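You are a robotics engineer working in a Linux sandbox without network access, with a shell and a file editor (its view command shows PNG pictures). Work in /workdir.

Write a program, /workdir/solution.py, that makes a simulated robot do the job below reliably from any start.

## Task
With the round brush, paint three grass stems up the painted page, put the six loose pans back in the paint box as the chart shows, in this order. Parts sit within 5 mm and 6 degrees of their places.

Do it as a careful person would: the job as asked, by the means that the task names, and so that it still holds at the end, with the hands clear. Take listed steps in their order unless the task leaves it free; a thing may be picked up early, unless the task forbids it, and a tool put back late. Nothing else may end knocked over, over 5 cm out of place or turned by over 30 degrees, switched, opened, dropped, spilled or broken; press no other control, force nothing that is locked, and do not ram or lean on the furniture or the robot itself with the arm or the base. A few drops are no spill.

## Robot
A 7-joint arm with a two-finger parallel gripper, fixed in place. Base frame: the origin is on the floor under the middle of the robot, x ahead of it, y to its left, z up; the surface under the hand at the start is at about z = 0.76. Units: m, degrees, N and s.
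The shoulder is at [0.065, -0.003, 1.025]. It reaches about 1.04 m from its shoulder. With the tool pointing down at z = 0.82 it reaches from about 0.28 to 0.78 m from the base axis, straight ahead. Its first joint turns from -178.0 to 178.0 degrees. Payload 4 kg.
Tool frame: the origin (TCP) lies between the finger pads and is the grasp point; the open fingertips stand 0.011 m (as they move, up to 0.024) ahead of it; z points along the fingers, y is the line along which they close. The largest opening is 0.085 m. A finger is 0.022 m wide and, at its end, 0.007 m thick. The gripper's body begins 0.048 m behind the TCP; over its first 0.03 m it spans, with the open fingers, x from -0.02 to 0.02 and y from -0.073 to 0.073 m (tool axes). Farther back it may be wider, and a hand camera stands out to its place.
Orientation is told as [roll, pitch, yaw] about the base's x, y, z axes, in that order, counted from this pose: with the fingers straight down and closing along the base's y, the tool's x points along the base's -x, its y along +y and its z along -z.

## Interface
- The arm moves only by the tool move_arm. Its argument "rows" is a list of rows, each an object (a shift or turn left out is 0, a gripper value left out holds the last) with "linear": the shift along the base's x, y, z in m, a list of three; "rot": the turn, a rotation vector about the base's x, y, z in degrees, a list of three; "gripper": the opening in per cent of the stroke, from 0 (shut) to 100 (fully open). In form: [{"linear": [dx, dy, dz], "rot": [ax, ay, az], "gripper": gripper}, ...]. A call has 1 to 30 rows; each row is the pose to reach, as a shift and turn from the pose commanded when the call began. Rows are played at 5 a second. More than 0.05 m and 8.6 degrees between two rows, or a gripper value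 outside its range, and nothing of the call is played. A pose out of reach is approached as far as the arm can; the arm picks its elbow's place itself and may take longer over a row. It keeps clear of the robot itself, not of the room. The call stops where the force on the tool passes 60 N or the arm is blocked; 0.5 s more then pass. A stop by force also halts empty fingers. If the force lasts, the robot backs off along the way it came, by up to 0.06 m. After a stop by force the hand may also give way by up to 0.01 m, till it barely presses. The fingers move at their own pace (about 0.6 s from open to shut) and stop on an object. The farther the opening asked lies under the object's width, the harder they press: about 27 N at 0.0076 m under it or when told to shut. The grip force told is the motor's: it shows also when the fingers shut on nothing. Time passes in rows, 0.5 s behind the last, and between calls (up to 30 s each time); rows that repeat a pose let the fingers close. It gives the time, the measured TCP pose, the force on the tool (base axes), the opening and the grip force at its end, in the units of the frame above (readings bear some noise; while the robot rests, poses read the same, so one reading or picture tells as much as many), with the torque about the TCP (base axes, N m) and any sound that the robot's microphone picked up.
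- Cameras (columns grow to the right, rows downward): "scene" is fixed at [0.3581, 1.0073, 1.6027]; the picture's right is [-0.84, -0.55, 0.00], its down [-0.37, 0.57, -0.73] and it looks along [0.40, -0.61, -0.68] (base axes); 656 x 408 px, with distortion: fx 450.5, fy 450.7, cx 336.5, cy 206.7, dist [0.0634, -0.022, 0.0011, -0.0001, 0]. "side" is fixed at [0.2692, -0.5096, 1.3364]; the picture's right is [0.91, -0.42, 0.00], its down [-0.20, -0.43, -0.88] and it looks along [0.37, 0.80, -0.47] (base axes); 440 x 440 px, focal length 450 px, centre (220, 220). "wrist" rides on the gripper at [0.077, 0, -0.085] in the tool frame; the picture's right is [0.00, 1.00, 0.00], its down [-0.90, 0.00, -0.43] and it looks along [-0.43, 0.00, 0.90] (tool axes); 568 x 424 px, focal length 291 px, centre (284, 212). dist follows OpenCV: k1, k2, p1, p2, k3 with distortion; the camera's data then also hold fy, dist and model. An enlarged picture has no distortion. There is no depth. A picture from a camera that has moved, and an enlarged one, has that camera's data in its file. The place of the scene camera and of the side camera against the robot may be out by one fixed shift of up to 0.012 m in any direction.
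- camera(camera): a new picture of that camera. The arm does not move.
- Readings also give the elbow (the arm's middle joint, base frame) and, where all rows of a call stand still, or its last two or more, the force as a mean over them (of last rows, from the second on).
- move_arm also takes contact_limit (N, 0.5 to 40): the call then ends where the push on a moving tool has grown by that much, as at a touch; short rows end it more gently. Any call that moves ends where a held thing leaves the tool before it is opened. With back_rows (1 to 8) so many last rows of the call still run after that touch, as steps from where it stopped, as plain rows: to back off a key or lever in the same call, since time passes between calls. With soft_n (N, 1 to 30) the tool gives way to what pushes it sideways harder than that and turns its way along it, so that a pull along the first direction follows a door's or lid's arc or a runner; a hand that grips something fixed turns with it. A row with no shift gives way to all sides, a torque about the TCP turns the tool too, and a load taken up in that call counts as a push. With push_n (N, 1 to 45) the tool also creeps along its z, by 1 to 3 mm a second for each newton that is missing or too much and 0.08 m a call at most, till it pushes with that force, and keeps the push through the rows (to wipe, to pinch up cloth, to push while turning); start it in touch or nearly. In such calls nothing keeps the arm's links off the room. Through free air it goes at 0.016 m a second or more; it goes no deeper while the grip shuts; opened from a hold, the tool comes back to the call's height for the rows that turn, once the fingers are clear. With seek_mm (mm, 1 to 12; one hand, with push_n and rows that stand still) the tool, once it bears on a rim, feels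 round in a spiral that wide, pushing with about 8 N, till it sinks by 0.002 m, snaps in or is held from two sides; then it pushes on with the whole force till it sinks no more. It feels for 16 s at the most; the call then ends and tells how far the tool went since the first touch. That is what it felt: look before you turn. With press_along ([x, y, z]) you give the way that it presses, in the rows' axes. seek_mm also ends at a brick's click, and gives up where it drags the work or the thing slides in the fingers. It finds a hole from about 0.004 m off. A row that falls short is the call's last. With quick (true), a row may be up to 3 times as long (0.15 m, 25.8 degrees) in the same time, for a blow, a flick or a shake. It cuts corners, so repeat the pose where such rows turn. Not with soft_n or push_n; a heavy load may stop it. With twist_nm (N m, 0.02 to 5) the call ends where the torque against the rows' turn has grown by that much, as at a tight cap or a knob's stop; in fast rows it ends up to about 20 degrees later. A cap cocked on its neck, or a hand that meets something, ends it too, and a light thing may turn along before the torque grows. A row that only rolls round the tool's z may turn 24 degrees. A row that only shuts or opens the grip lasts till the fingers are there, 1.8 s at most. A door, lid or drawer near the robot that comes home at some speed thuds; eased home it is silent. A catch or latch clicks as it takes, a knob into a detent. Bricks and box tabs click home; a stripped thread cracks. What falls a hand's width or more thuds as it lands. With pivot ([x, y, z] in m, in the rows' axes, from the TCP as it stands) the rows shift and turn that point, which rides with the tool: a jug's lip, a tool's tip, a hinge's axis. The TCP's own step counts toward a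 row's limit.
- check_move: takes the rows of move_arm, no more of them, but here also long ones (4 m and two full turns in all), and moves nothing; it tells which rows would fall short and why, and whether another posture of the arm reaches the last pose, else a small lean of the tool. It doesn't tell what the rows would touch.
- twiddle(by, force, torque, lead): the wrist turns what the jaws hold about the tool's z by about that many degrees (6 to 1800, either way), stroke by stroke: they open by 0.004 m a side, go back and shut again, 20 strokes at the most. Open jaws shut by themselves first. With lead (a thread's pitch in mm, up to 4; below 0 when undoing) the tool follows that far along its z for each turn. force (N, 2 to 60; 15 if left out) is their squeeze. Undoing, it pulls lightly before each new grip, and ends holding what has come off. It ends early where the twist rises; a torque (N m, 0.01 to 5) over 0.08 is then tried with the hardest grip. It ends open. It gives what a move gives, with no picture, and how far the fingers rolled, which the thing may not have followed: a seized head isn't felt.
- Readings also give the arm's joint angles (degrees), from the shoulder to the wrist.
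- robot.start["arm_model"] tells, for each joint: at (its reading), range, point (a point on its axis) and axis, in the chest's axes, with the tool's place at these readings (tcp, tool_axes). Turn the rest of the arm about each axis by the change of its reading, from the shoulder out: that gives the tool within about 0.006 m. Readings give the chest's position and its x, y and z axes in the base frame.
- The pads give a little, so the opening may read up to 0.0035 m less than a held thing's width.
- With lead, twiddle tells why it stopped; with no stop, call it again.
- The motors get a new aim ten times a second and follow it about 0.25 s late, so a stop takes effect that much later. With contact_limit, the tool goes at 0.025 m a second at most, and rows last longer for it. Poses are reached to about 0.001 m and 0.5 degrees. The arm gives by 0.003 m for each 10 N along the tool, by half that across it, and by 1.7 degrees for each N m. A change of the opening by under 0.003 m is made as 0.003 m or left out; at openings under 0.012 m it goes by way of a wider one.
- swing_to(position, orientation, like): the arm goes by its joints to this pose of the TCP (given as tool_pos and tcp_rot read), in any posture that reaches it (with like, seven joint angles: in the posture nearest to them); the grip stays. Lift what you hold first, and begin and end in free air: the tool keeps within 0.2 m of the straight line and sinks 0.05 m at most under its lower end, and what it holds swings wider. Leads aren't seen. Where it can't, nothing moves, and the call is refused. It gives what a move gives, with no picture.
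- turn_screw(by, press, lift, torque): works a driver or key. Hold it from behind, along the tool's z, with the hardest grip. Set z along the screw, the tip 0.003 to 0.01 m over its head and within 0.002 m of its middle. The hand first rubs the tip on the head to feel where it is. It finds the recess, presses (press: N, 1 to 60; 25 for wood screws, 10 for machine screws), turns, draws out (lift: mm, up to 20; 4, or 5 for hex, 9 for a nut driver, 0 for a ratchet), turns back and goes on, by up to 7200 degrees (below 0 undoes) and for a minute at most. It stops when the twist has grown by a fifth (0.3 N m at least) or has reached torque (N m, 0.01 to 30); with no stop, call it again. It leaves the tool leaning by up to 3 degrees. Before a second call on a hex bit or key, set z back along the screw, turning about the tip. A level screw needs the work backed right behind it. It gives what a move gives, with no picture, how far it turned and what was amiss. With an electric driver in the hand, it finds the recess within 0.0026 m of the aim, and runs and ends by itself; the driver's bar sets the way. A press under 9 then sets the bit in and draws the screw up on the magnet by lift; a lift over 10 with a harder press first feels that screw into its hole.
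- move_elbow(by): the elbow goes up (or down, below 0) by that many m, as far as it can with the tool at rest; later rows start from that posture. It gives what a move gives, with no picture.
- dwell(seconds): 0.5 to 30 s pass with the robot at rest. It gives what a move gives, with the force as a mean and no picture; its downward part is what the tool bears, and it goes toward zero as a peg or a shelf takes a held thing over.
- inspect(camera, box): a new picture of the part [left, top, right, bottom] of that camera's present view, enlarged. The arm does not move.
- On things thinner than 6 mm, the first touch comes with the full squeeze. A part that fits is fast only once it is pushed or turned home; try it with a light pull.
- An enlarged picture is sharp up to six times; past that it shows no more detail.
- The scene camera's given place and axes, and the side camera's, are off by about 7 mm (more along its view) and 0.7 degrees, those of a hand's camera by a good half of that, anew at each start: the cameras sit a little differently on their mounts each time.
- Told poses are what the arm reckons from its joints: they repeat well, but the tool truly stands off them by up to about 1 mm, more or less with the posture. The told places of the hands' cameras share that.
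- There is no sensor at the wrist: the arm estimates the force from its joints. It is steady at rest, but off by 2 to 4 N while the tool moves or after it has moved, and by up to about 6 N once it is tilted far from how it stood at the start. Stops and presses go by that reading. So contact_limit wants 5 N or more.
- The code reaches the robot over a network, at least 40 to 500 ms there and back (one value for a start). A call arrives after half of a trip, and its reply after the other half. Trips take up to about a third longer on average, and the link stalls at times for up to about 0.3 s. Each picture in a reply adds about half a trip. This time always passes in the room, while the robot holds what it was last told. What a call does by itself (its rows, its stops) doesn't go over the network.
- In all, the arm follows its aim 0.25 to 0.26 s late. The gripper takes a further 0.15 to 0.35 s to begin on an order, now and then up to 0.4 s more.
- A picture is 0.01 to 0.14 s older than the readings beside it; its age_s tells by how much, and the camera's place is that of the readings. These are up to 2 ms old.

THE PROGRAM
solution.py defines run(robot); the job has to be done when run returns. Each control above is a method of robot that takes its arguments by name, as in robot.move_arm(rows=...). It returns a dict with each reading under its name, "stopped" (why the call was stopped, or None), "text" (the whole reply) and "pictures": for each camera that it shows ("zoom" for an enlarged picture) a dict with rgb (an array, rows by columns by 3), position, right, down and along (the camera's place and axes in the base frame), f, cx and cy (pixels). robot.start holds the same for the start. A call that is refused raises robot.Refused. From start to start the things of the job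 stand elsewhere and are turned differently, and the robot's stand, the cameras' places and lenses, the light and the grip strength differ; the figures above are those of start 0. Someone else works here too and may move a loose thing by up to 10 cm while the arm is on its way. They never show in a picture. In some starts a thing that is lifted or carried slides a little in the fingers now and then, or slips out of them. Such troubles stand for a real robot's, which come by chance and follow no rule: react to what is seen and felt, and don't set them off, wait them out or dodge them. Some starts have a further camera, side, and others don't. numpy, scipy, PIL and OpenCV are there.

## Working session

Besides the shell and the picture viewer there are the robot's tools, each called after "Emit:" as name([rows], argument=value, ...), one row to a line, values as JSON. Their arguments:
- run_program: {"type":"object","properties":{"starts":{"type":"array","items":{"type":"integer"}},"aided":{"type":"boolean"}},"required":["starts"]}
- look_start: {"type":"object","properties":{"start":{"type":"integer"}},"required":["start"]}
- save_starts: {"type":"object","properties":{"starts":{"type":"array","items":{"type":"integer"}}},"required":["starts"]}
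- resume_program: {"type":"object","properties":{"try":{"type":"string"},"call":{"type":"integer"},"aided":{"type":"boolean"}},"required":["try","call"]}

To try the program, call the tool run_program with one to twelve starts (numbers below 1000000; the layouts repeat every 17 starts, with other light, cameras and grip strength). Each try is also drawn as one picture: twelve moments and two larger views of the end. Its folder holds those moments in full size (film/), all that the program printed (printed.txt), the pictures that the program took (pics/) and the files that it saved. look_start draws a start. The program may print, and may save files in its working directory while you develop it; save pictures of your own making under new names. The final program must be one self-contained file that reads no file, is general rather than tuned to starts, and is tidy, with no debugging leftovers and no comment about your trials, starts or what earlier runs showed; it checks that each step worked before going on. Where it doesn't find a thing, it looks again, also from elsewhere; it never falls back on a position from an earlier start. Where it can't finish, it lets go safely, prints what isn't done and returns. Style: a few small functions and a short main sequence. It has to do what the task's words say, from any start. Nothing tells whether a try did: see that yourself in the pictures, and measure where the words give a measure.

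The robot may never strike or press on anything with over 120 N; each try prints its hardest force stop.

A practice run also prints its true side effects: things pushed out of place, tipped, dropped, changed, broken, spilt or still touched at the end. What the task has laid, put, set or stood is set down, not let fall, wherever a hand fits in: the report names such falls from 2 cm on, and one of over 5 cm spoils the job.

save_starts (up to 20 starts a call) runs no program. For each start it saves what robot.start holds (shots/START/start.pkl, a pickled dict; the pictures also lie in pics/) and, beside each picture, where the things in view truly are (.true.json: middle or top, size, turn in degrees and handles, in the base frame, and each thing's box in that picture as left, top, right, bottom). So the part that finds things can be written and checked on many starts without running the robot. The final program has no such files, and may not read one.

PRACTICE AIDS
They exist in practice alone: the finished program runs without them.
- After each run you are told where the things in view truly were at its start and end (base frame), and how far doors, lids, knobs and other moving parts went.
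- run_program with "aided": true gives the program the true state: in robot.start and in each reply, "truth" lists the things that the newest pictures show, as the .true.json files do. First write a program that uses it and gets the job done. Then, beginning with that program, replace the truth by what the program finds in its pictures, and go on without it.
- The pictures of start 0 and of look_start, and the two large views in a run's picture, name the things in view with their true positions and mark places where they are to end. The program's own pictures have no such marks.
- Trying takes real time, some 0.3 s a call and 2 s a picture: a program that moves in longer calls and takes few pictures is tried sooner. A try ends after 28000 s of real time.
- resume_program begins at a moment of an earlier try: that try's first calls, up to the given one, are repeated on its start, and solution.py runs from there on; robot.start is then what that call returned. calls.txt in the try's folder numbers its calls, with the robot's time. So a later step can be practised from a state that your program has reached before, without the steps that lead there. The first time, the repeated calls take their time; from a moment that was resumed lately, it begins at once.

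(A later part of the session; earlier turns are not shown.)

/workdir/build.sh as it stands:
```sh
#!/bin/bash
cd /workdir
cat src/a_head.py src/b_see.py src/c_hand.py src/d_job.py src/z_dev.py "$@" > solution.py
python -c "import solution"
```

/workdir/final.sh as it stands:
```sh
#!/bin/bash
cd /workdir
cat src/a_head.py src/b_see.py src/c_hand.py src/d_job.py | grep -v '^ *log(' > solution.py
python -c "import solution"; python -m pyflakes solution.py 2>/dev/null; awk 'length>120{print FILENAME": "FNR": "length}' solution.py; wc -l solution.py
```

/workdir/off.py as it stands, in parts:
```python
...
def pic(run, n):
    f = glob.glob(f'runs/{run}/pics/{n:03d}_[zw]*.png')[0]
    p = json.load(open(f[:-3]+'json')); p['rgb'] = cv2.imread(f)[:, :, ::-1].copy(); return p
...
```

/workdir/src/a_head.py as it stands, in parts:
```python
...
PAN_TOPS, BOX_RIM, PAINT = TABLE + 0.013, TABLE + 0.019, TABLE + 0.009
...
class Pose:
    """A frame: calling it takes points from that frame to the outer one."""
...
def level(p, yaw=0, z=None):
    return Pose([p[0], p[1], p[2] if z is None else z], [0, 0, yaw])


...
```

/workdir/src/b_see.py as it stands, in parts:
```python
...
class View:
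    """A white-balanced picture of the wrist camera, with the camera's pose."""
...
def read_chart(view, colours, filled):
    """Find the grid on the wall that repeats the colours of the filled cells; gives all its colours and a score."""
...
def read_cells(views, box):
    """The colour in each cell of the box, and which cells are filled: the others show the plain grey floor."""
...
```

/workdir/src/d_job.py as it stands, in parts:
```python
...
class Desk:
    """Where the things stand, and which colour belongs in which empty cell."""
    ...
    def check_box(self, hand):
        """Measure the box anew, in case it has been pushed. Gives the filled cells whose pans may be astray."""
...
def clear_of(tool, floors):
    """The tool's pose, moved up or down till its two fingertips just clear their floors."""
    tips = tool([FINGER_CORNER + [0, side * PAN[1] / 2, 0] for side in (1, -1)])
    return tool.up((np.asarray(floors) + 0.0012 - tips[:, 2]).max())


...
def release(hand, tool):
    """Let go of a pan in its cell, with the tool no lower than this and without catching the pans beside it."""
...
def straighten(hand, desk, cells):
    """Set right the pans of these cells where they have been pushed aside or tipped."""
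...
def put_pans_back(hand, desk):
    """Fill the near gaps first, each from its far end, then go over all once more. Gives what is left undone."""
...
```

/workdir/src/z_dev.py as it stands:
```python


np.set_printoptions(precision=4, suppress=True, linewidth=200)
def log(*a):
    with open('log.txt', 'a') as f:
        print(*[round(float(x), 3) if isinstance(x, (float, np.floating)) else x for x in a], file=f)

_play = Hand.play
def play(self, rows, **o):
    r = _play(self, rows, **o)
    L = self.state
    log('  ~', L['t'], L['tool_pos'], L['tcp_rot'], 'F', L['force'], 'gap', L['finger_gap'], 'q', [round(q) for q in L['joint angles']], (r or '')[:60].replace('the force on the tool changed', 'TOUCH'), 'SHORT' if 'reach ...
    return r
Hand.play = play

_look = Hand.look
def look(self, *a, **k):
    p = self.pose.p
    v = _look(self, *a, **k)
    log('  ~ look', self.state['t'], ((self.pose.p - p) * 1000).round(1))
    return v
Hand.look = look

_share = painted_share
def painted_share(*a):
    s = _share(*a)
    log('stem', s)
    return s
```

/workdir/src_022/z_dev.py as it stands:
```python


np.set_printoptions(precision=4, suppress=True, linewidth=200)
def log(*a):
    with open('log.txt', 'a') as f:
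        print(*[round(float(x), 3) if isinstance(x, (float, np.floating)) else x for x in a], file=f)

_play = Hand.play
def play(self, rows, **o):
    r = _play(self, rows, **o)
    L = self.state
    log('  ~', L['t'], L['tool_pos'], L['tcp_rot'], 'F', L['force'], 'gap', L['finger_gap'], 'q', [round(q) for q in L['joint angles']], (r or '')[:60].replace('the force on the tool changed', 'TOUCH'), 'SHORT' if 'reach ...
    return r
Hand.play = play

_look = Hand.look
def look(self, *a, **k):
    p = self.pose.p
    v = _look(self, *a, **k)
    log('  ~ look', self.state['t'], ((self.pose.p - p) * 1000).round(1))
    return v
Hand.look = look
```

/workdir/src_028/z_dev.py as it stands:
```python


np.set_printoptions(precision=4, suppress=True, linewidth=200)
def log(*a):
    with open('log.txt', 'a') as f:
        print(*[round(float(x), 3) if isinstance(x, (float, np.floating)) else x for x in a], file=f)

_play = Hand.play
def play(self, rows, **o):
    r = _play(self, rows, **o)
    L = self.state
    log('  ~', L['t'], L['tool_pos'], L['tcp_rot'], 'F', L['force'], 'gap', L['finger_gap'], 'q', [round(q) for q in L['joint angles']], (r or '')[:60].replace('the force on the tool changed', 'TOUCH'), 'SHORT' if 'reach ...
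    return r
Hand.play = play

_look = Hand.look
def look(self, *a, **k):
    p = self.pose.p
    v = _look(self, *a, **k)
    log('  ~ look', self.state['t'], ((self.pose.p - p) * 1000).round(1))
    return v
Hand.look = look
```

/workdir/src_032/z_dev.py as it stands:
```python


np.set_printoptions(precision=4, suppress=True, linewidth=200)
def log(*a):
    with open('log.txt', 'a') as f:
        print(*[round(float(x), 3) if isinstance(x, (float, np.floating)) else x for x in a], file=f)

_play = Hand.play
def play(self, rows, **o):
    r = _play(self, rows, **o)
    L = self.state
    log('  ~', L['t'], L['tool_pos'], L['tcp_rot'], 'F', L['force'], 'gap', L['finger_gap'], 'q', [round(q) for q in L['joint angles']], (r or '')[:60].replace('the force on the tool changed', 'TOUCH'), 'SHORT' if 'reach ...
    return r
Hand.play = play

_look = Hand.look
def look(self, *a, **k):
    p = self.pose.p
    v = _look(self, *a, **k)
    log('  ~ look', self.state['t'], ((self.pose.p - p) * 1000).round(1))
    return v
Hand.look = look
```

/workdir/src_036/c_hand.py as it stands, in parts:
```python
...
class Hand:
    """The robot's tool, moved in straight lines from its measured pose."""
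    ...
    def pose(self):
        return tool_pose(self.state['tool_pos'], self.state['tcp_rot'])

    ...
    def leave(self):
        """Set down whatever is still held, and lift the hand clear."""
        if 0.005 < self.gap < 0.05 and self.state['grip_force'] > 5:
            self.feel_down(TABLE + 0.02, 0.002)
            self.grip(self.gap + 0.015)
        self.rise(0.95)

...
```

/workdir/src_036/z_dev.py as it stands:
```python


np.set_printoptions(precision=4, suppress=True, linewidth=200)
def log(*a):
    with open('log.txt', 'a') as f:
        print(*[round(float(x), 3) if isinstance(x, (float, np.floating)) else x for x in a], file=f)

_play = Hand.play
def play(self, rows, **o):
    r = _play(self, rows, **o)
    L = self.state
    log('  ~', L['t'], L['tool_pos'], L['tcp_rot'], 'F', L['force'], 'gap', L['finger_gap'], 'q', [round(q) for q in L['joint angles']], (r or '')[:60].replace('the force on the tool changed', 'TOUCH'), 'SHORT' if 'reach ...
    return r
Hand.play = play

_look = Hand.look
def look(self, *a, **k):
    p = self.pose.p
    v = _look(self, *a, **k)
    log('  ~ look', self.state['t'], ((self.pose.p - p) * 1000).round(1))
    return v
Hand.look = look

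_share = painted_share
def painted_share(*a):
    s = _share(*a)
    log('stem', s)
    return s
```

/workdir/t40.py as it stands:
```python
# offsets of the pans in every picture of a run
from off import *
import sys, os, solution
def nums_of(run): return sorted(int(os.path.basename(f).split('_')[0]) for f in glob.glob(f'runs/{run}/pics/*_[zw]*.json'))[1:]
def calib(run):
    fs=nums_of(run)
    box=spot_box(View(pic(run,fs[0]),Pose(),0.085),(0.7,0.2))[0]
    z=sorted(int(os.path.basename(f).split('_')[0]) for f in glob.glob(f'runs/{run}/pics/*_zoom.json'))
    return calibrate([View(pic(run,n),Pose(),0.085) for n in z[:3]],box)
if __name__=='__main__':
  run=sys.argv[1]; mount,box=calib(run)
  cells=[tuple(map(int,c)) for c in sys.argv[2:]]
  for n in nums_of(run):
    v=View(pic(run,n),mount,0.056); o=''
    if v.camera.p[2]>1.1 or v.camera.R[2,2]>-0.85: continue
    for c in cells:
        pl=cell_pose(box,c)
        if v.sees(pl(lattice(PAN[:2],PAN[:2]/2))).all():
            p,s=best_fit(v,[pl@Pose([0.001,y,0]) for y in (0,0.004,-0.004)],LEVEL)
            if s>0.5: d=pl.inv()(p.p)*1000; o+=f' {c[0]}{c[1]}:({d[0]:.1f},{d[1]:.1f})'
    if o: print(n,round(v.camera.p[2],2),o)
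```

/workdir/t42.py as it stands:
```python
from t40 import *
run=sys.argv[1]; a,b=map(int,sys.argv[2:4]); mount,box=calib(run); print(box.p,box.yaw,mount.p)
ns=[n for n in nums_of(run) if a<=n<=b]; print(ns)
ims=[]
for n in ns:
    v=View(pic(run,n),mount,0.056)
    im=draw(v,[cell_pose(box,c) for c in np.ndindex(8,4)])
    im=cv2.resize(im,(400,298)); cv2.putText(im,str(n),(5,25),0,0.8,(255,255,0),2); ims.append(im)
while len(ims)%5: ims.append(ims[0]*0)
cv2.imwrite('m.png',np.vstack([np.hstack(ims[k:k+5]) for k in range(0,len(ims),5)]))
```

```bash
cd /workdir && cat off.py; cat > t45.py <<'E'
from t40 import *
m,b=calib('036_start113')
print(m.p.tolist(), m.R.tolist(), b.p.tolist(), b.yaw)
E
python t45.py; cat runs/037_start113/printed.txt | head -20; ls runs/036_start113; ls runs/036_start113/pics | sed -n 1,400p | grep png | tr '\n' ' '
```

```text
import json, re, cv2, numpy as np, glob
from solution import *
def mount_of(run):
    for l in open(f'runs/{run}/log.txt' if glob.glob(f'runs/{run}/log.txt') else f'runs/{run}/printed.txt'):
        if l.startswith('mount'):
            x = np.array([float(v) for v in re.findall(r'-?\d+\.?\d*', l.split(']')[0])]); return Pose(x[:3]/1000, x[3:6])
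def pic(run, n):
    f = glob.glob(f'runs/{run}/pics/{n:03d}_[zw]*.png')[0]
    p = json.load(open(f[:-3]+'json')); p['rgb'] = cv2.imread(f)[:, :, ::-1].copy(); return p
def view(run, n, gap=0.085, mount=None):
    return View(pic(run, n), mount or mount_of(run), gap)
def px(v, P): return v.centre + v.f*v.rays(np.asarray(P))
def draw(v, poses, size=HOLLOW, col=(255,0,255)):
    im = np.ascontiguousarray(np.clip(v.rgb*230,0,255).astype(np.uint8)[:,:,::-1])
    for p in poses:
        c = px(v, p(np.array([[1,1,0],[1,-1,0],[-1,-1,0],[-1,1,0]])*np.append(size/2,0)))-0.5
        cv2.polylines(im, [np.round(c*16).astype(np.int32)], True, col, 1, cv2.LINE_AA, 4)
    return im
def profile(v, pose):
    """position of edges on each side, mm from the middle"""
    out=[]
    for n in ([1,0,0],[-1,0,0],[0,1,0],[0,-1,0]):
        n=np.array(n); t=abs(n[[1,0,2]]); half=(HOLLOW/2)@abs(n[:2]); oth=(HOLLOW/2)@t[:2]
        d=np.arange(half-0.003,half+0.003,0.00002)
        pts=pose(np.linspace(-.7,.7,20)[:,None,None]*oth*t+d[None,:,None]*n)
        pr=np.median(paleness(v.colours(pts)),0); s=gaussian_filter1d(pr,8,order=1)
        out.append((round(d[s.argmax()]*1000,2), round(d[s.argmin()]*1000,2)))
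    return out
def truth0(s, name):
    for cam in ('scene','side','wrist'):
        for f in glob.glob(f'shots/{s%17}/pics/000_{cam}.true.json'):
            for t in json.load(open(f))['things']:
                if t['name']==name: return t
def page_truth(s):
    t=truth0(s,'painted page'); a=-np.array(t['axis']); a=a*np.sign(a[0]); return level(t['centre'], np.degrees(np.arctan2(a[1],a[0])), PAPER)
[-0.0032639986206466354, -0.0017904966507090868, -0.003217370188398234] [[0.9999999531011049, -1.463466538470191e-05, -0.0003059143908445061], [1.5713136567525467e-05, 0.9999937845880686, 0.0035256968571866906], [0.0003058608920667984, -0.0035257014987100047, 0.9999937379194216]] [0.742795524324674, 0.22882583345453872, 0.773] -5.215041698245917
a0 [0.7869, 0.2016, 0.7995] [-0.1, 10.7, 174.7] [-0.2, 3.3, 3.0] 0.0435 tips over pan tops [3.  3.1] [20.4, 69.5, 13.6, 33.5, -9.5, 67.8, -19.1]
a1 [0.7863, 0.1997, 0.7958] [-0.1, 10.6, 174.7] [0.6, 2.8, -0.1] 0.0476 tips over pan tops [-0.7 -0.6] [20.3, 69.5, 13.5, 34.0, -9.5, 67.3, -19.0]
a2 [0.7862, 0.1998, 0.7991] [-0.1, 10.6, 174.7] [1.9, 1.5, -0.9] 0.0476 tips over pan tops [2.6 2.7] [20.3, 69.4, 13.5, 33.8, -9.5, 67.6, -19.0]
a3 [0.7866, 0.1991, 0.802] [-0.1, 10.6, 174.7] [0.8, 1.9, -2.2] 0.0476 tips over pan tops [5.5 5.6] [20.2, 69.2, 13.5, 33.5, -9.5, 68.0, -18.9]
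a4 [0.7865, 0.1995, 0.8051] [-0.1, 10.6, 174.7] [3.0, 1.9, -2.7] 0.0476 tips over pan tops [8.6 8.7] [20.2, 69.0, 13.5, 33.4, -9.5, 68.4, -18.9]
a5 [0.7868, 0.1994, 0.8081] [-0.1, 10.6, 174.7] [1.4, 1.7, -3.5] 0.0476 tips over pan tops [11.6 11.7] [20.2, 68.9, 13.5, 33.2, -9.4, 68.7, -19.0]
calls.txt
film
film.png
pics
printed.txt
solution.py
000_scene.png 000_side.png 000_wrist.png 005_wrist.png 007_zoom.png 010_zoom.png 013_zoom.png 016_wrist.png 018_wrist.png 021_wrist.png 023_wrist.png 024_zoom.png 030_wrist.png 044_zoom.png 051_zoom.png 063_zoom.png 075_zoom.png 079_zoom.png 086_zoom.png 098_zoom.png 1003_zoom.png 1006_zoom.png 1011_zoom.png 1014_zoom.png 1022_zoom.png 1025_zoom.png 1030_zoom.png 1033_zoom.png 1042_zoom.png 1045_zoom.png 1053_wrist.png 1054_zoom.png 1057_zoom.png 1059_zoom.png 1062_zoom.png 1074_wrist.png 1075_zoom.png 1078_zoom.png 1080_zoom.png 1083_zoom.png 1086_zoom.png 1088_zoom.png 1091_zoom.png 1094_zoom.png 1096_zoom.png 1099_zoom.png 109_zoom.png 1102_zoom.png 1104_zoom.png 1107_zoom.png 1111_zoom.png 1113_zoom.png 1118_wrist.png 1119_zoom.png 1122_zoom.png 1124_zoom.png 1129_wrist.png 112_zoom.png 1130_zoom.png 1133_zoom.png 1135_zoom.png 1140_wrist.png 1141_zoom.png 1147_zoom.png 1149_zoom.png 1154_wrist.png 1155_zoom.png 1158_zoom.png 1160_zoom.png 1166_wrist.png 1167_zoom.png 1170_zoom.png 1172_zoom.png 1177_wrist.png 1178_zoom.png 1181_zoom.png 1183_zoom.png 1188_wrist.png 1189_zoom.png 1192_zoom.png 1194_zoom.png 1199_wrist.png 119_zoom.png 1200_zoom.png 1203_zoom.png 1205_zoom.png 1210_wrist.png 1211_zoom.png 1217_zoom.png 1219_zoom.png 1225_wrist.png 1226_zoom.png 1229_zoom.png 1231_zoom.png 1236_wrist.png 1237_zoom.png 1240_zoom.png 1242_zoom.png 1247_wrist.png 1248_zoom.png 1251_zoom.png 1261_wrist.png 1262_zoom.png 1265_zoom.png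 1267_zoom.png 1270_zoom.png 1283_zoom.png 1290_zoom.png 1292_zoom.png 1300_zoom.png 1303_zoom.png 1309_zoom.png 130_zoom.png 1312_zoom.png 1319_zoom.png 1322_zoom.png 1330_zoom.png 1333_zoom.png 1338_zoom.png 1341_zoom.png 1356_wrist.png 1357_zoom.png 1373_zoom.png 1379_zoom.png 1381_zoom.png 1390_zoom.png 1393_zoom.png 1402_zoom.png 1405_zoom.png 140_zoom.png 1414_zoom.png 1417_zoom.png 1426_zoom.png 1429_zoom.png 1436_zoom.png 1439_zoom.png 1448_zoom.png 144_zoom.png 1455_wrist.png 1456_zoom.png 1459_zoom.png 1461_zoom.png 1464_zoom.png 1477_zoom.png 1483_zoom.png 1489_wrist.png 1490_zoom.png 1493_zoom.png 1506_zoom.png 150_zoom.png 1512_zoom.png 1514_zoom.png 1523_zoom.png 1526_zoom.png 1531_zoom.png 1534_zoom.png 1543_zoom.png 1546_zoom.png 1555_zoom.png 1558_zoom.png 1565_zoom.png 1568_zoom.png 1577_zoom.png 1586_wrist.png 1587_zoom.png 1603_zoom.png 1609_zoom.png 1611_zoom.png 1619_zoom.png 1622_zoom.png 1629_zoom.png 1632_zoom.png 1639_zoom.png 163_wrist.png 1642_zoom.png 1649_zoom.png 1652_zoom.png 1657_zoom.png 1660_zoom.png 1666_zoom.png 166_zoom.png 1675_wrist.png 1676_zoom.png 1692_zoom.png 1698_zoom.png 1700_zoom.png 1705_zoom.png 1708_zoom.png 1715_zoom.png 1718_zoom.png 1723_zoom.png 1726_zoom.png 1731_zoom.png 1734_zoom.png 1739_zoom.png 173_zoom.png 1742_zoom.png 1751_zoom.png 175_zoom.png 1760_wrist.png 
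```

```bash
cd /workdir && cat > t45.py <<'E'
from t40 import *
run='036_start113'
m,b=calib(run)
views=[View(pic(run,n),m,0.085) for n in (7,10,13,5)]
colours,filled=read_cells(views,b)
chart,score=read_chart(View(pic(run,18),m,0.085),colours,filled)
print(score, np.argwhere(~filled))
open('dev_desk113.py','w').write(f'''

def hand_desk(robot):
    robot.start = robot.camera(camera='wrist')
    hand = Hand(robot)
    hand.mount = Pose({m.p.tolist()}, R=np.array({m.R.tolist()}))
    desk = Desk.__new__(Desk)
    desk.box = level({b.p.tolist()}, {b.yaw})
    desk.filled = np.array({filled.tolist()})
    desk.chart = np.array({np.round(chart,4).tolist()})
    desk.untouched = np.logical_and.accumulate(desk.filled[::-1])[::-1]
    return hand, desk
''')
E
python t45.py
cat > dev_res1.py <<'E'

def run(robot):
    hand, desk = hand_desk(robot)
    low = clear_of(hand.pose, [PAN_TOPS, PAN_TOPS])
    log('low', (low.p - hand.pose.p) * 1000)
    release(hand, low)
    desk.filled[2, 2] = True
    astray = desk.check_box(hand)
    log('astray cells', astray)
    straighten(hand, desk, astray)
    print(put_pans_back(hand, desk))
    hand.leave()
E
./build.sh dev_desk113.py dev_res1.py; python t42.py 2>&1 | tail -1; python t40.py 036_start113 21 22 23 32 | sed -n 1,12p
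```

```text
0.982822680283396 [[1 0]
 [2 0]
 [2 2]
 [3 2]
 [5 1]
 [6 1]]
IndexError: list index out of range
7 1.06  21:(0.1,-1.2) 23:(0.2,-1.1)
10 1.05  21:(-0.3,-1.0) 23:(-0.1,-0.9)
13 1.06  21:(-0.1,-1.1) 23:(0.1,-1.0)
230 0.93  21:(2.1,-1.7) 23:(0.8,-1.2)
246 1.0  23:(3.5,-1.4)
260 0.94  22:(-0.7,0.3)
269 0.93  22:(-1.4,0.5) 23:(3.1,-1.5)
286 0.94  32:(2.5,-1.2)
376 1.09  21:(-6.4,-0.5)
377 1.09  21:(-6.3,-0.6)
392 0.92  21:(-5.8,-0.1)
467 1.09  21:(-4.8,-0.3) 23:(-9.6,-4.1) 32:(-8.7,-0.4)
```

```bash
cd /workdir && sed -n 140,205p runs/036_start113/calls.txt | awk '{printf "%s:%s ", $1, $4}'; echo; ls runs/036_start113/pics | grep png | sort -n | sed -n 15,50p | tr '\n' ' '; cat t42.py
```

```text
140:inspect 141:move_arm 142:inspect 143:move_arm 144:move_arm 145:move_arm 146:move_arm 147:move_arm 148:inspect 149:move_arm 150:move_arm 151:move_arm 152:move_arm 153:inspect 154:move_arm 155:move_arm 156:inspect 157:move_arm 158:move_arm 159:move_arm 160:move_arm 161:move_arm 162:inspect 163:move_arm 164:inspect 165:move_arm 166:move_arm 167:move_arm 168:move_arm 169:inspect 170:move_arm 171:move_arm 172:move_arm 173:move_arm 174:inspect 175:move_arm 176:move_arm 177:move_arm 178:move_arm 179:move_arm 180:move_arm 181:move_arm 182:move_arm 183:move_arm 184:inspect 185:move_arm 186:move_arm 187:inspect 188:move_arm 189:move_arm 190:move_arm 191:move_arm 192:move_arm 193:inspect 194:move_arm 195:inspect 196:move_arm 197:move_arm 198:move_arm 199:move_arm 200:move_arm 201:inspect 202:move_arm 203:move_arm 204:move_arm 205:move_arm 
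051_zoom.png 063_zoom.png 075_zoom.png 079_zoom.png 086_zoom.png 098_zoom.png 109_zoom.png 112_zoom.png 119_zoom.png 130_zoom.png 140_zoom.png 144_zoom.png 150_zoom.png 163_wrist.png 166_zoom.png 173_zoom.png 175_zoom.png 182_zoom.png 187_zoom.png 190_zoom.png 197_zoom.png 199_zoom.png 204_zoom.png 210_zoom.png 220_zoom.png 224_zoom.png 230_zoom.png 232_zoom.png 239_zoom.png 244_zoom.png 246_zoom.png 249_zoom.png 260_zoom.png 263_zoom.png 269_zoom.png 272_zoom.png from t40 import *
run=sys.argv[1]; a,b=map(int,sys.argv[2:4]); mount,box=calib(run); print(box.p,box.yaw,mount.p)
ns=[n for n in nums_of(run) if a<=n<=b]; print(ns)
ims=[]
for n in ns:
    v=View(pic(run,n),mount,0.056)
    im=draw(v,[cell_pose(box,c) for c in np.ndindex(8,4)])
    im=cv2.resize(im,(400,298)); cv2.putText(im,str(n),(5,25),0,0.8,(255,255,0),2); ims.append(im)
while len(ims)%5: ims.append(ims[0]*0)
cv2.imwrite('m.png',np.vstack([np.hstack(ims[k:k+5]) for k in range(0,len(ims),5)]))
```

```bash
cd /workdir && sed -i 's/    desk.filled\[2, 2\] = True/    desk.filled[2, 2] = desk.filled[5, 1] = desk.filled[6, 1] = True/' dev_res1.py && ./build.sh dev_desk113.py dev_res1.py
```

```text
(no output)
```

Emit:
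resume_program(try="036_start113", call=201, aided=true)

```text
start 113: the program crashed; ended at 470 s after 1 calls; force stops 0; side effects: pan grass green is still touched; pan sky blue is still touched; pan lilac is still touched; picture: runs/038_start113/film.png
truly, at the start (base frame, m): round brush middle [0.615, 0.497, 0.775], turned 92.0 degrees; painted page middle [0.753, 0.507, 0.769], turned to -0.0 degrees (shut 0.0, open 180.0); orange paint pan middle [0.565, 0.136, 0.765], turned 10.0 degrees; scarlet paint pan middle [0.558, 0.336, 0.765], turned 6.0 degrees; olive green paint pan middle [0.559, 0.259, 0.765], turned 18.0 degrees; lemon yellow paint pan middle [0.551, 0.056, 0.765], turned 15.0 degrees; sky blue paint pan middle [0.552, 0.419, 0.765], turned 4.0 degrees; mint green paint pan middle [0.568, 0.195, 0.765], turned 0.0 degrees; paint rag middle [0.67, -0.265, 0.761], its own corners [[0.566, -0.175, 0.761], [0.581, -0.369, 0.761], [0.776, -0.357, 0.762], [0.761, -0.159, 0.761]], 100% lying open; postcard block middle [0.665, -0.045, 0.764], turned -94.0 degrees; mop brush middle [0.738, 0.048, 0.765], turned 1.0 degrees; flat wash brush middle [0.73, 0.075, 0.766], turned -2.0 degrees; sponge middle [0.865, -0.16, 0.776]; white paint pan middle [0.64, 0.172, 0.768], turned -95.0 degrees; blue grey paint pan middle [0.667, 0.167, 0.768], turned -95.0 degrees; used paper towel middle [0.864, -0.036, 0.762], its own corners [[0.806, 0.008, 0.761], [0.811, -0.092, 0.76], [0.921, -0.088, 0.76], [0.916, 0.021, 0.761]], 100% lying open
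truly, at the end (base frame, m): round brush middle [0.616, 0.504, 0.775], turned 92.0 degrees; painted page middle [0.753, 0.507, 0.769], turned to -0.0 degrees (shut 0.0, open 180.0); orange paint pan middle [0.565, 0.136, 0.765], turned 10.0 degrees; scarlet paint pan middle [0.558, 0.336, 0.765], turned 6.0 degrees; olive green paint pan middle [0.706, 0.254, 0.768], turned -95.0 degrees; lemon yellow paint pan middle [0.675, 0.257, 0.768], turned -95.0 degrees; sky blue paint pan middle [0.781, 0.201, 0.773], turned -95.0 degrees; mint green paint pan middle [0.568, 0.195, 0.765], turned 0.0 degrees; pale blue paint pan middle [0.808, 0.198, 0.768], turned -95.0 degrees; lilac paint pan middle [0.779, 0.156, 0.768], turned -98.0 degrees; grass green paint pan middle [0.786, 0.245, 0.768], turned -95.0 degrees; indigo paint pan middle [0.835, 0.196, 0.768], turned -95.0 degrees; sap green paint pan middle [0.813, 0.243, 0.768], turned -95.0 degrees; violet paint pan middle [0.806, 0.153, 0.768], turned -98.0 degrees; paint box middle [0.743, 0.227, 0.771], turned -95.0 degrees; paint box lid middle [0.742, 0.227, 0.77], turned -95.0 degrees
truly, parts that move: painted page turns from 0 (shut) to 180 (open) degrees: -0 at the start, -0 to -0 on the way, -0 at the end
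Traceback (most recent call last):
  File "solution.py", line 1151, in run
    low = clear_of(hand.pose, [PAN_TOPS, PAN_TOPS])
                   ^^^^^^^^^
  File "solution.py", line 430, in pose
    return tool_pose(self.state['tool_pos'], self.state['tcp_rot'])
                     ~~~~~~~~~~^^^^^^^^^^^^
KeyError: 'tool_pos'
```

```bash
cd /workdir && python - <<'E'
s=open('dev_desk113.py').read()
s=s.replace("robot.start = robot.camera(camera='wrist')","robot.start = {**robot.start, **robot.dwell(seconds=0.5), **robot.camera(camera='wrist')}")
open('dev_desk113.py','w').write(s)
E
./build.sh dev_desk113.py dev_res1.py
```

```text
(no output)
```

Emit:
resume_program(try="036_start113", call=201, aided=true)

```text
start 113: the program ran to its end; ended at 653 s after 115 calls; force stops 0; side effects: none; picture: runs/039_start113/film.png
truly, at the start (base frame, m): round brush middle [0.615, 0.497, 0.775], turned 92.0 degrees; painted page middle [0.753, 0.507, 0.769], turned to -0.0 degrees (shut 0.0, open 180.0); orange paint pan middle [0.565, 0.136, 0.765], turned 10.0 degrees; scarlet paint pan middle [0.558, 0.336, 0.765], turned 6.0 degrees; olive green paint pan middle [0.559, 0.259, 0.765], turned 18.0 degrees; lemon yellow paint pan middle [0.551, 0.056, 0.765], turned 15.0 degrees; sky blue paint pan middle [0.552, 0.419, 0.765], turned 4.0 degrees; mint green paint pan middle [0.568, 0.195, 0.765], turned 0.0 degrees; paint rag middle [0.67, -0.265, 0.761], its own corners [[0.566, -0.175, 0.761], [0.581, -0.369, 0.761], [0.776, -0.357, 0.762], [0.761, -0.159, 0.761]], 100% lying open; postcard block middle [0.665, -0.045, 0.764], turned -94.0 degrees; mop brush middle [0.738, 0.048, 0.765], turned 1.0 degrees; flat wash brush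 middle [0.73, 0.075, 0.766], turned -2.0 degrees; sponge middle [0.865, -0.16, 0.776]; white paint pan middle [0.64, 0.172, 0.768], turned -95.0 degrees; blue grey paint pan middle [0.667, 0.167, 0.768], turned -95.0 degrees; used paper towel middle [0.864, -0.036, 0.762], its own corners [[0.806, 0.008, 0.761], [0.811, -0.092, 0.76], [0.921, -0.088, 0.76], [0.916, 0.021, 0.761]], 100% lying open
truly, at the end (base frame, m): round brush middle [0.616, 0.504, 0.775], turned 92.0 degrees; painted page middle [0.753, 0.507, 0.769], turned to -0.0 degrees (shut 0.0, open 180.0); orange paint pan middle [0.817, 0.289, 0.768], turned -95.0 degrees; scarlet paint pan middle [0.79, 0.292, 0.768], turned -95.0 degrees; olive green paint pan middle [0.706, 0.254, 0.768], turned -95.0 degrees; lemon yellow paint pan middle [0.675, 0.257, 0.768], turned -95.0 degrees; sky blue paint pan middle [0.783, 0.2, 0.768], turned -95.0 degrees; mint green paint pan middle [0.754, 0.203, 0.768], turned -95.0 degrees; red paint pan middle [0.763, 0.296, 0.768], turned -94.0 degrees; grass green paint pan middle [0.786, 0.244, 0.768], turned -95.0 degrees; lime green paint pan middle [0.76, 0.25, 0.768], turned -95.0 degrees; gamboge yellow paint pan middle [0.845, 0.286, 0.768], turned -95.0 degrees; sap green paint pan middle [0.814, 0.243, 0.768], turned -96.0 degrees; vermilion paint pan middle [0.736, 0.298, 0.768], turned -94.0 degrees; deep green paint pan middle [0.841, 0.241, 0.768], turned -96.0 degrees; moss green paint pan middle [0.733, 0.252, 0.768], turned -95.0 degrees
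truly, parts that move: painted page turns from 0 (shut) to 180 (open) degrees: -0 at the start, -0 to -0 on the way, -0 at the end
[]
```

```bash
cd /workdir && ls runs | tail -3 && ./brief.sh runs/039_start113 && grep -v '~' runs/039_start113/log.txt | head -20
```

```text
037_start113
038_start113
039_start113
== runs/039_start113
 R-1.0>-1.7 box(2,-1) {shift 17 [ 0.9673 -1.0313  0.    ]} {astray cells [(2, 3)]} {astray 2 3 [ 3.9 -0.2  0. ] -0.405 0.0 1.0}
3 2: T f-1.1 n-0.2 l1.1 r-2.2 d[-1.2/0] R-0.6>-0.6 (1.0,-1.1,-0.1 y0 t1)
1 0: T f-0.2 r-0.7 d[-0.1/1] R2.5>2.1 (0.2,0.8,-0.3 y0 t0)
2 0: T f-0.7 n1.0 r-1.7 d[-0.6/0] R0.3>0.7 (2.1,1.3,-0.1 y-1 t1) box(1,-0) {shift 18 [0.2078 0.0226 0.    ]}
3 2: (0.8,-1.1,-0.3 y0 t0)
1 0: (3.1,1.0,-0.2 y0 t1) NUDGE (1.0,0.6,-0.4 y0 t1)
2 0: (1.4,1.1,-0.2 y-0 t1)
low [0.     0.     0.9891]
release -0.989 -1.689
check box [ 1.9861 -1.0273  0.    ] -0.785 0.699
shift 17 [ 0.9673 -1.0313  0.    ]
astray cells [(2, 3)]
astray 2 3 [ 3.9 -0.2  0. ] -0.405 0.0 1.0
[[128.   4.  24.]
 [153.  21.   4.]
 [ 10. 122. 142.]]
cell 3 2
pan [0.5699 0.1964 0.77  ] 90.469 0.0 0.964 3.833
off [-183.9  -24.6   -3. ] 95.684 0.0
take [ 0.3784  0.0031 -1.3212]
     far [-1.1 -1. ] -5.4 1.0
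     near [-0.2 -0.3] -5.1 1.0
     left [1.5 1.1] -5.0 0.96
     right [ 1.6 -2.2] -6.5 1.0
held [ 1.36  0.64 -1.42] [ 0.1  0.8 -0.1] 0.929
dip False [-0.4925  0.1265 -0.2082]
held [ 0.89 -0.04 -2.04] [ 0.1  1.1 -0. ] 0.964
```

```bash
cd /workdir && cat > dev_res2.py <<'E'

def run(robot):
    hand, desk = hand_desk(robot)
    desk.filled[2, 2] = desk.filled[5, 1] = desk.filled[6, 1] = desk.filled[3, 2] = desk.filled[1, 0] = True
    print(put_pans_back(hand, desk))
    hand.leave()
E
./build.sh dev_desk113.py dev_res2.py; python t42.py 036_start113 260 345
```

```text
[0.7428 0.2288 0.773 ] -5.215041698245917 [-0.0033 -0.0018 -0.0032]
[260, 263, 269, 272, 281, 286, 289, 296, 298, 303, 306, 312, 317, 320, 326, 328, 334, 343]
```

View /workdir/m.png

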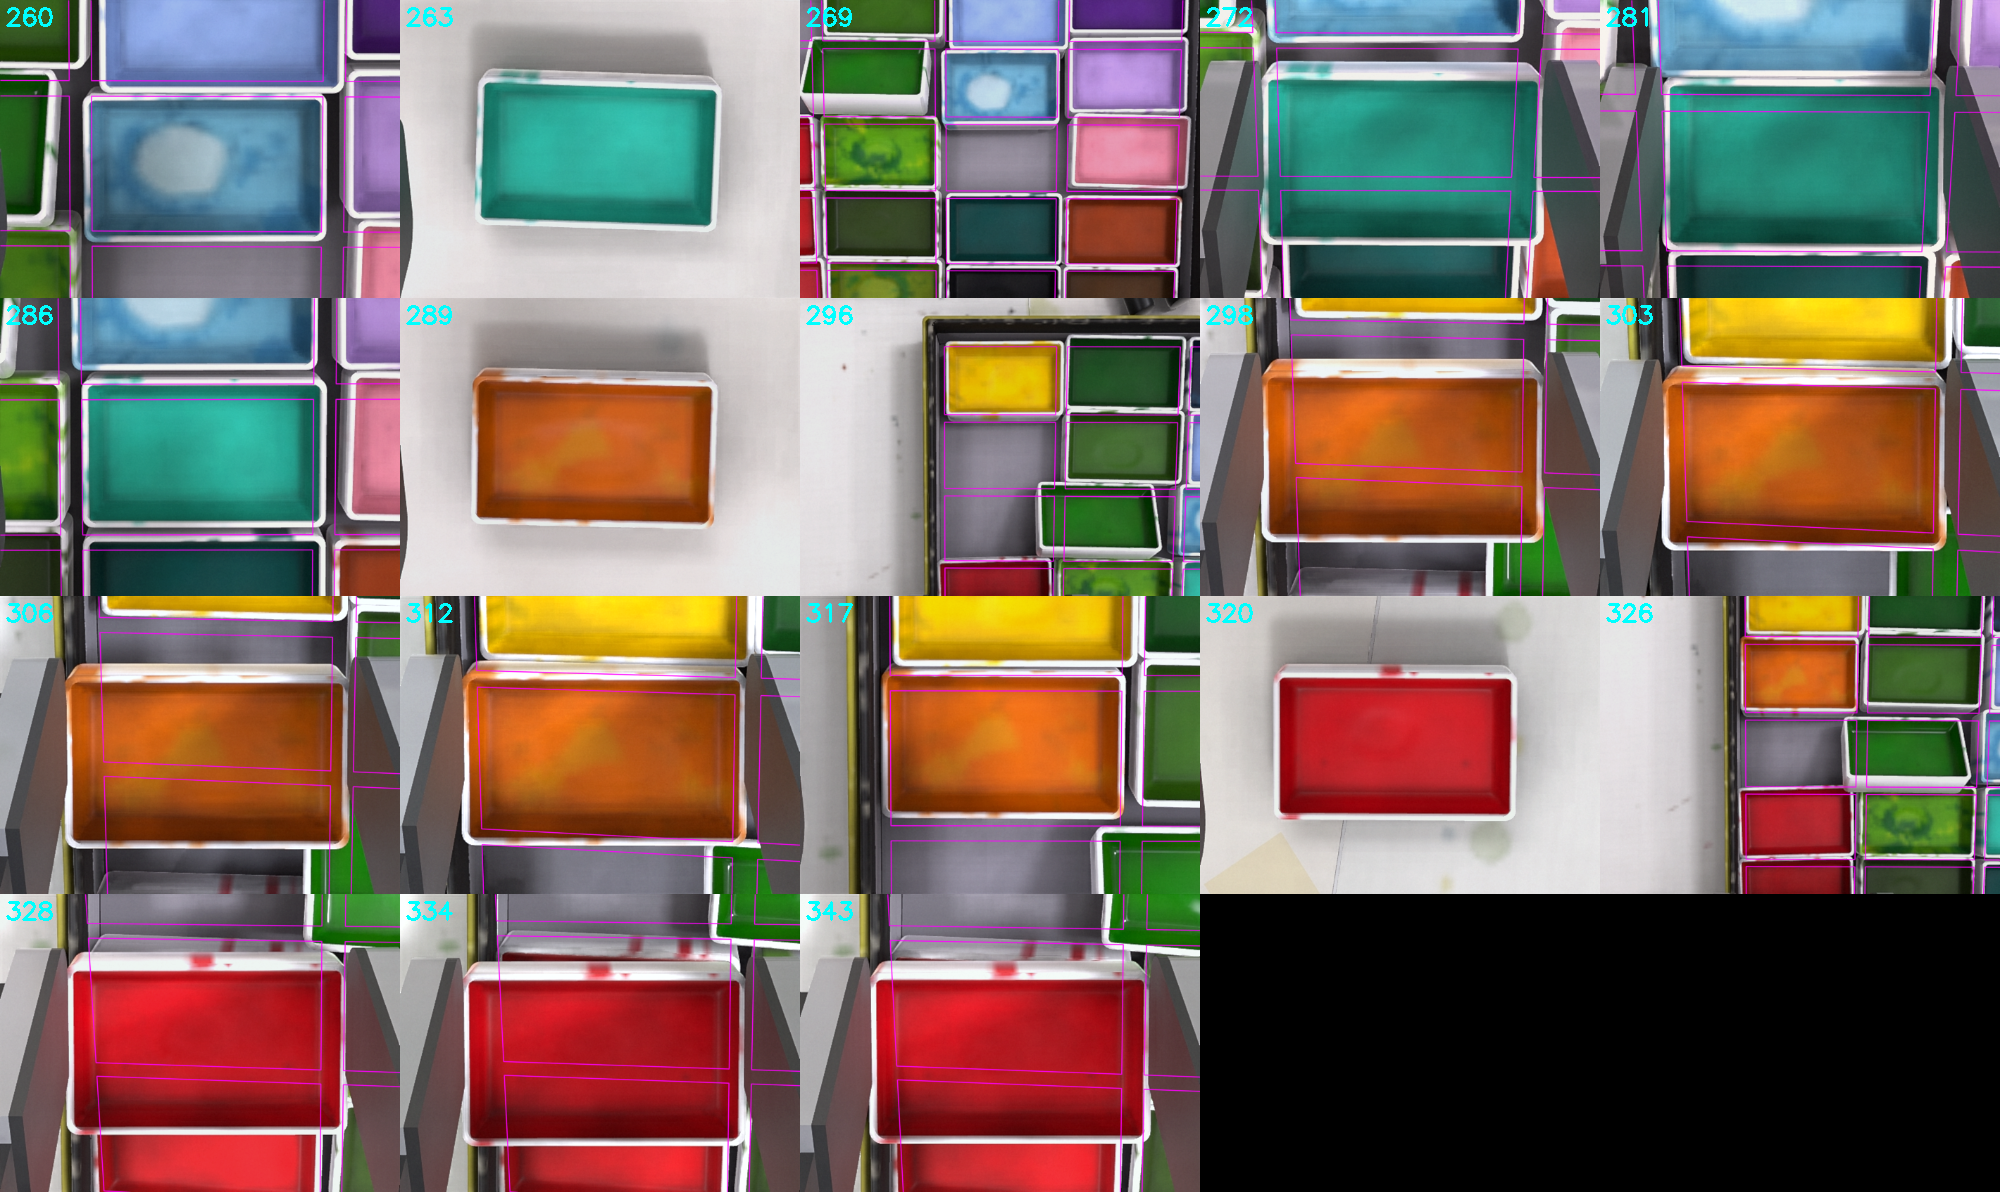

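Emit:
resume_program(try="036_start113", call=275, aided=true)

```text
start 113: the program ran to its end; ended at 733 s after 78 calls; force stops 0; side effects: none; picture: runs/040_start113/film.png
truly, at the start (base frame, m): round brush middle [0.615, 0.497, 0.775], turned 92.0 degrees; painted page middle [0.753, 0.507, 0.769], turned to -0.0 degrees (shut 0.0, open 180.0); orange paint pan middle [0.565, 0.136, 0.765], turned 10.0 degrees; scarlet paint pan middle [0.558, 0.336, 0.765], turned 6.0 degrees; olive green paint pan middle [0.559, 0.259, 0.765], turned 18.0 degrees; lemon yellow paint pan middle [0.551, 0.056, 0.765], turned 15.0 degrees; sky blue paint pan middle [0.552, 0.419, 0.765], turned 4.0 degrees; mint green paint pan middle [0.568, 0.195, 0.765], turned 0.0 degrees; paint rag middle [0.67, -0.265, 0.761], its own corners [[0.566, -0.175, 0.761], [0.581, -0.369, 0.761], [0.776, -0.357, 0.762], [0.761, -0.159, 0.761]], 100% lying open; postcard block middle [0.665, -0.045, 0.764], turned -94.0 degrees; mop brush middle [0.738, 0.048, 0.765], turned 1.0 degrees; flat wash brush middle [0.73, 0.075, 0.766], turned -2.0 degrees; sponge middle [0.865, -0.16, 0.776]; white paint pan middle [0.64, 0.172, 0.768], turned -95.0 degrees; blue grey paint pan middle [0.667, 0.167, 0.768], turned -95.0 degrees; used paper towel middle [0.864, -0.036, 0.762], its own corners [[0.806, 0.008, 0.761], [0.811, -0.092, 0.76], [0.921, -0.088, 0.76], [0.916, 0.021, 0.761]], 100% lying open
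truly, at the end (base frame, m): round brush middle [0.616, 0.504, 0.775], turned 92.0 degrees; painted page middle [0.753, 0.507, 0.769], turned to -0.0 degrees (shut 0.0, open 180.0); orange paint pan middle [0.817, 0.291, 0.768], turned -95.0 degrees; scarlet paint pan middle [0.789, 0.292, 0.768], turned -96.0 degrees; olive green paint pan middle [0.701, 0.254, 0.768], turned -95.0 degrees; lemon yellow paint pan middle [0.674, 0.257, 0.768], turned -95.0 degrees; sky blue paint pan middle [0.783, 0.203, 0.768], turned -95.0 degrees; mint green paint pan middle [0.754, 0.204, 0.768], turned -95.0 degrees; red paint pan middle [0.759, 0.295, 0.768], turned -97.0 degrees; grass green paint pan middle [0.781, 0.247, 0.768], turned -95.0 degrees; sap green paint pan middle [0.815, 0.245, 0.768], turned -96.0 degrees; gamboge yellow paint pan middle [0.844, 0.286, 0.768], turned -95.0 degrees; lime green paint pan middle [0.754, 0.248, 0.768], turned -95.0 degrees; vermilion paint pan middle [0.733, 0.299, 0.768], turned -97.0 degrees; deep green paint pan middle [0.841, 0.242, 0.768], turned -96.0 degrees; moss green paint pan middle [0.728, 0.253, 0.768], turned -95.0 degrees
truly, parts that move: painted page turns from 0 (shut) to 180 (open) degrees: -0 at the start, -0 to -0 on the way, -0 at the end
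[]
```

```bash
cd /workdir && grep -v '~' runs/040_start113/log.txt | cut -c1-150
```

```text
[[5.]]
cell 2 0
pan [0.5599 0.337  0.77  ] 95.95 0.0 1.0 3.068
off [-232.8   23.6   -3. ] 101.166 0.0
take [ 0.1516 -0.9979  0.3129]
     far [1.5 1. ] -5.2 1.0
     near [1.8 1.8] -3.5 1.0
     right [1.8 7.6] -5.8 1.0
TROUBLE a pan beside a cell is tipped
check box [2.     0.0075 0.    ] 0.215 0.759
shift 18 [ 0.4238 -0.8608  0.    ]
astray 2 1 [1.4 8.  4.6] -0.574 26.474 1.0
nudge
astray 2 1 [-2.3  1.1  0. ] 0.207 0.0 1.0
astray 3 1 [-2.3 -1.7  0. ] 0.229 0.0 0.929
make room
pan [0.5618 0.3367 0.77  ] 95.925 0.0 1.0 8.56
off [-231.4   24.3   -3. ] 101.14 0.0
take [0.3326 0.073  0.1703]
     far [0.9 2.1] -5.2 1.0
     near [-1.8  1.3] -6.8 1.0
     right [-2.7  0.6] -5.0 1.0
held [ 1.44 -0.78 -2.23] [ 0.2  1.1 -0.4] 1.0
dip False [-0.0294 -0.1015  0.0855]
held [ 0.68 -0.11 -0.66] [ 0.2  1.  -0.3] 1.0
in [ 0.6876 -0.5289 -0.3755] [0.0174 0.2072 1.3853] 0.196
release -0.375 -0.375
pan [0.7905 0.2927 0.7727] -6.108 0.656 1.0 5.137
off [ 0.4  1.2 -0.3] -0.893 0.656
check box [-0.0038  1.      0.    ] 0.215 0.759
shift 18 [-0.0722  0.6627  0.    ]
cell 2 0
pan [0.7906 0.2924 0.7726] -6.13 0.836 1.0 4.14
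off [ 0.6  0.3 -0.4] -0.915 0.836
```

View /workdir/runs/040_start113/film.png

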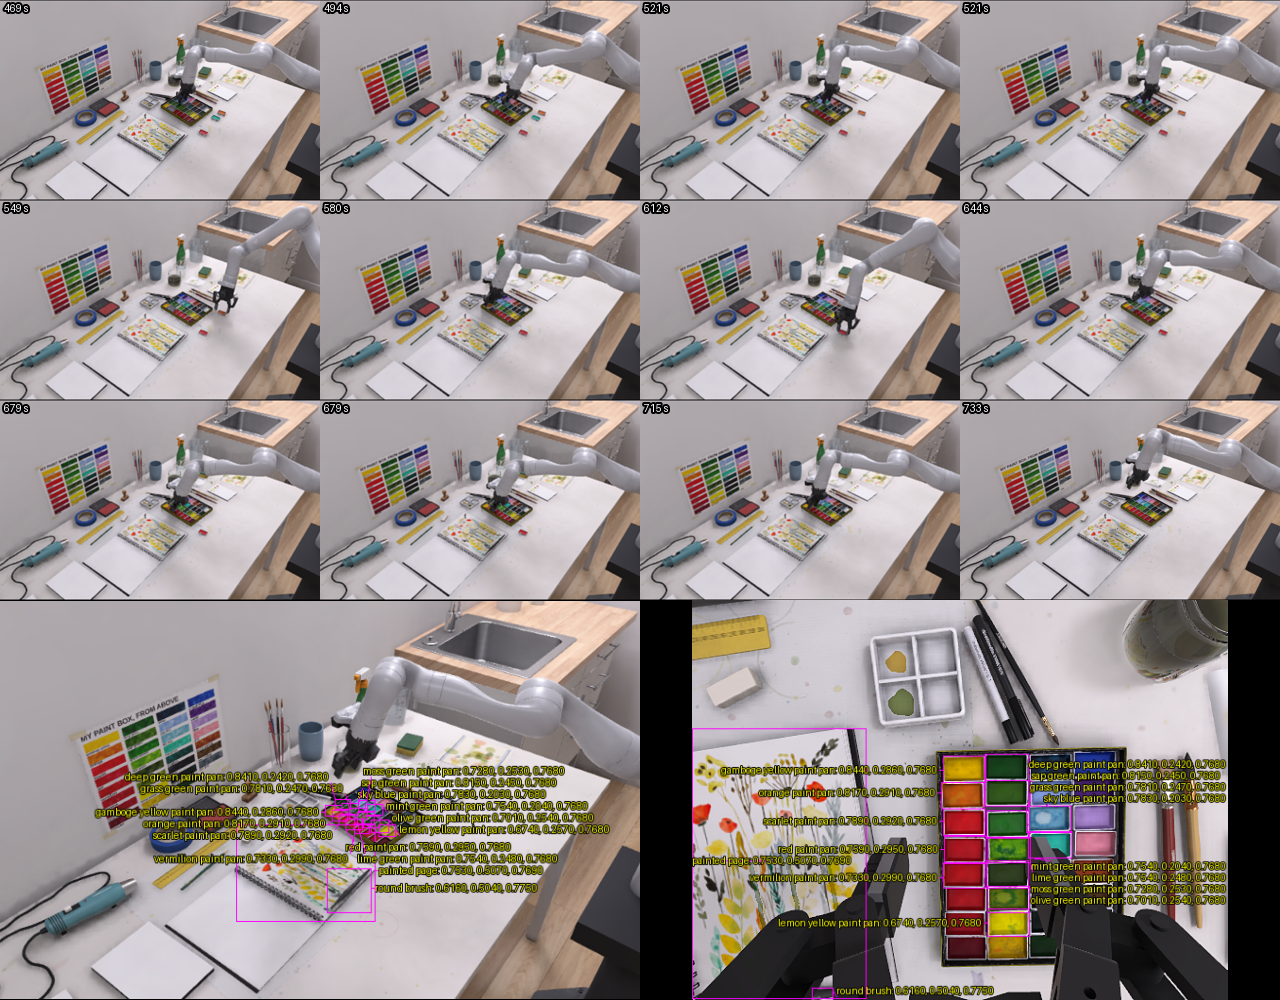

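```bash
cd /workdir && ./final.sh && grep -n "log\b\|print(" solution.py; cp solution.py cand_041.py; rm -rf src_041; cp -r src src_041
```

```text
1077 solution.py
176:def footprint(pose, size):
603:        if footprint(self.box, BOX)(point):
605:        return PAPER if footprint(self.page, PAGE + 0.03)(point) else TABLE
765:    in_box = footprint(desk.box, BOX + 0.01)
905:        taken = (footprint(cell_pose(self.desk.box, cell), PITCH) for cell in np.argwhere(self.desk.filled))
936:        return footprint(self.desk.box, BOX + 0.006)(pose(lattice([0.024, 0.072], 0.012))).any()
1077:    print('Not done: ' + '; '.join(undone) if undone else 'Done.')
```

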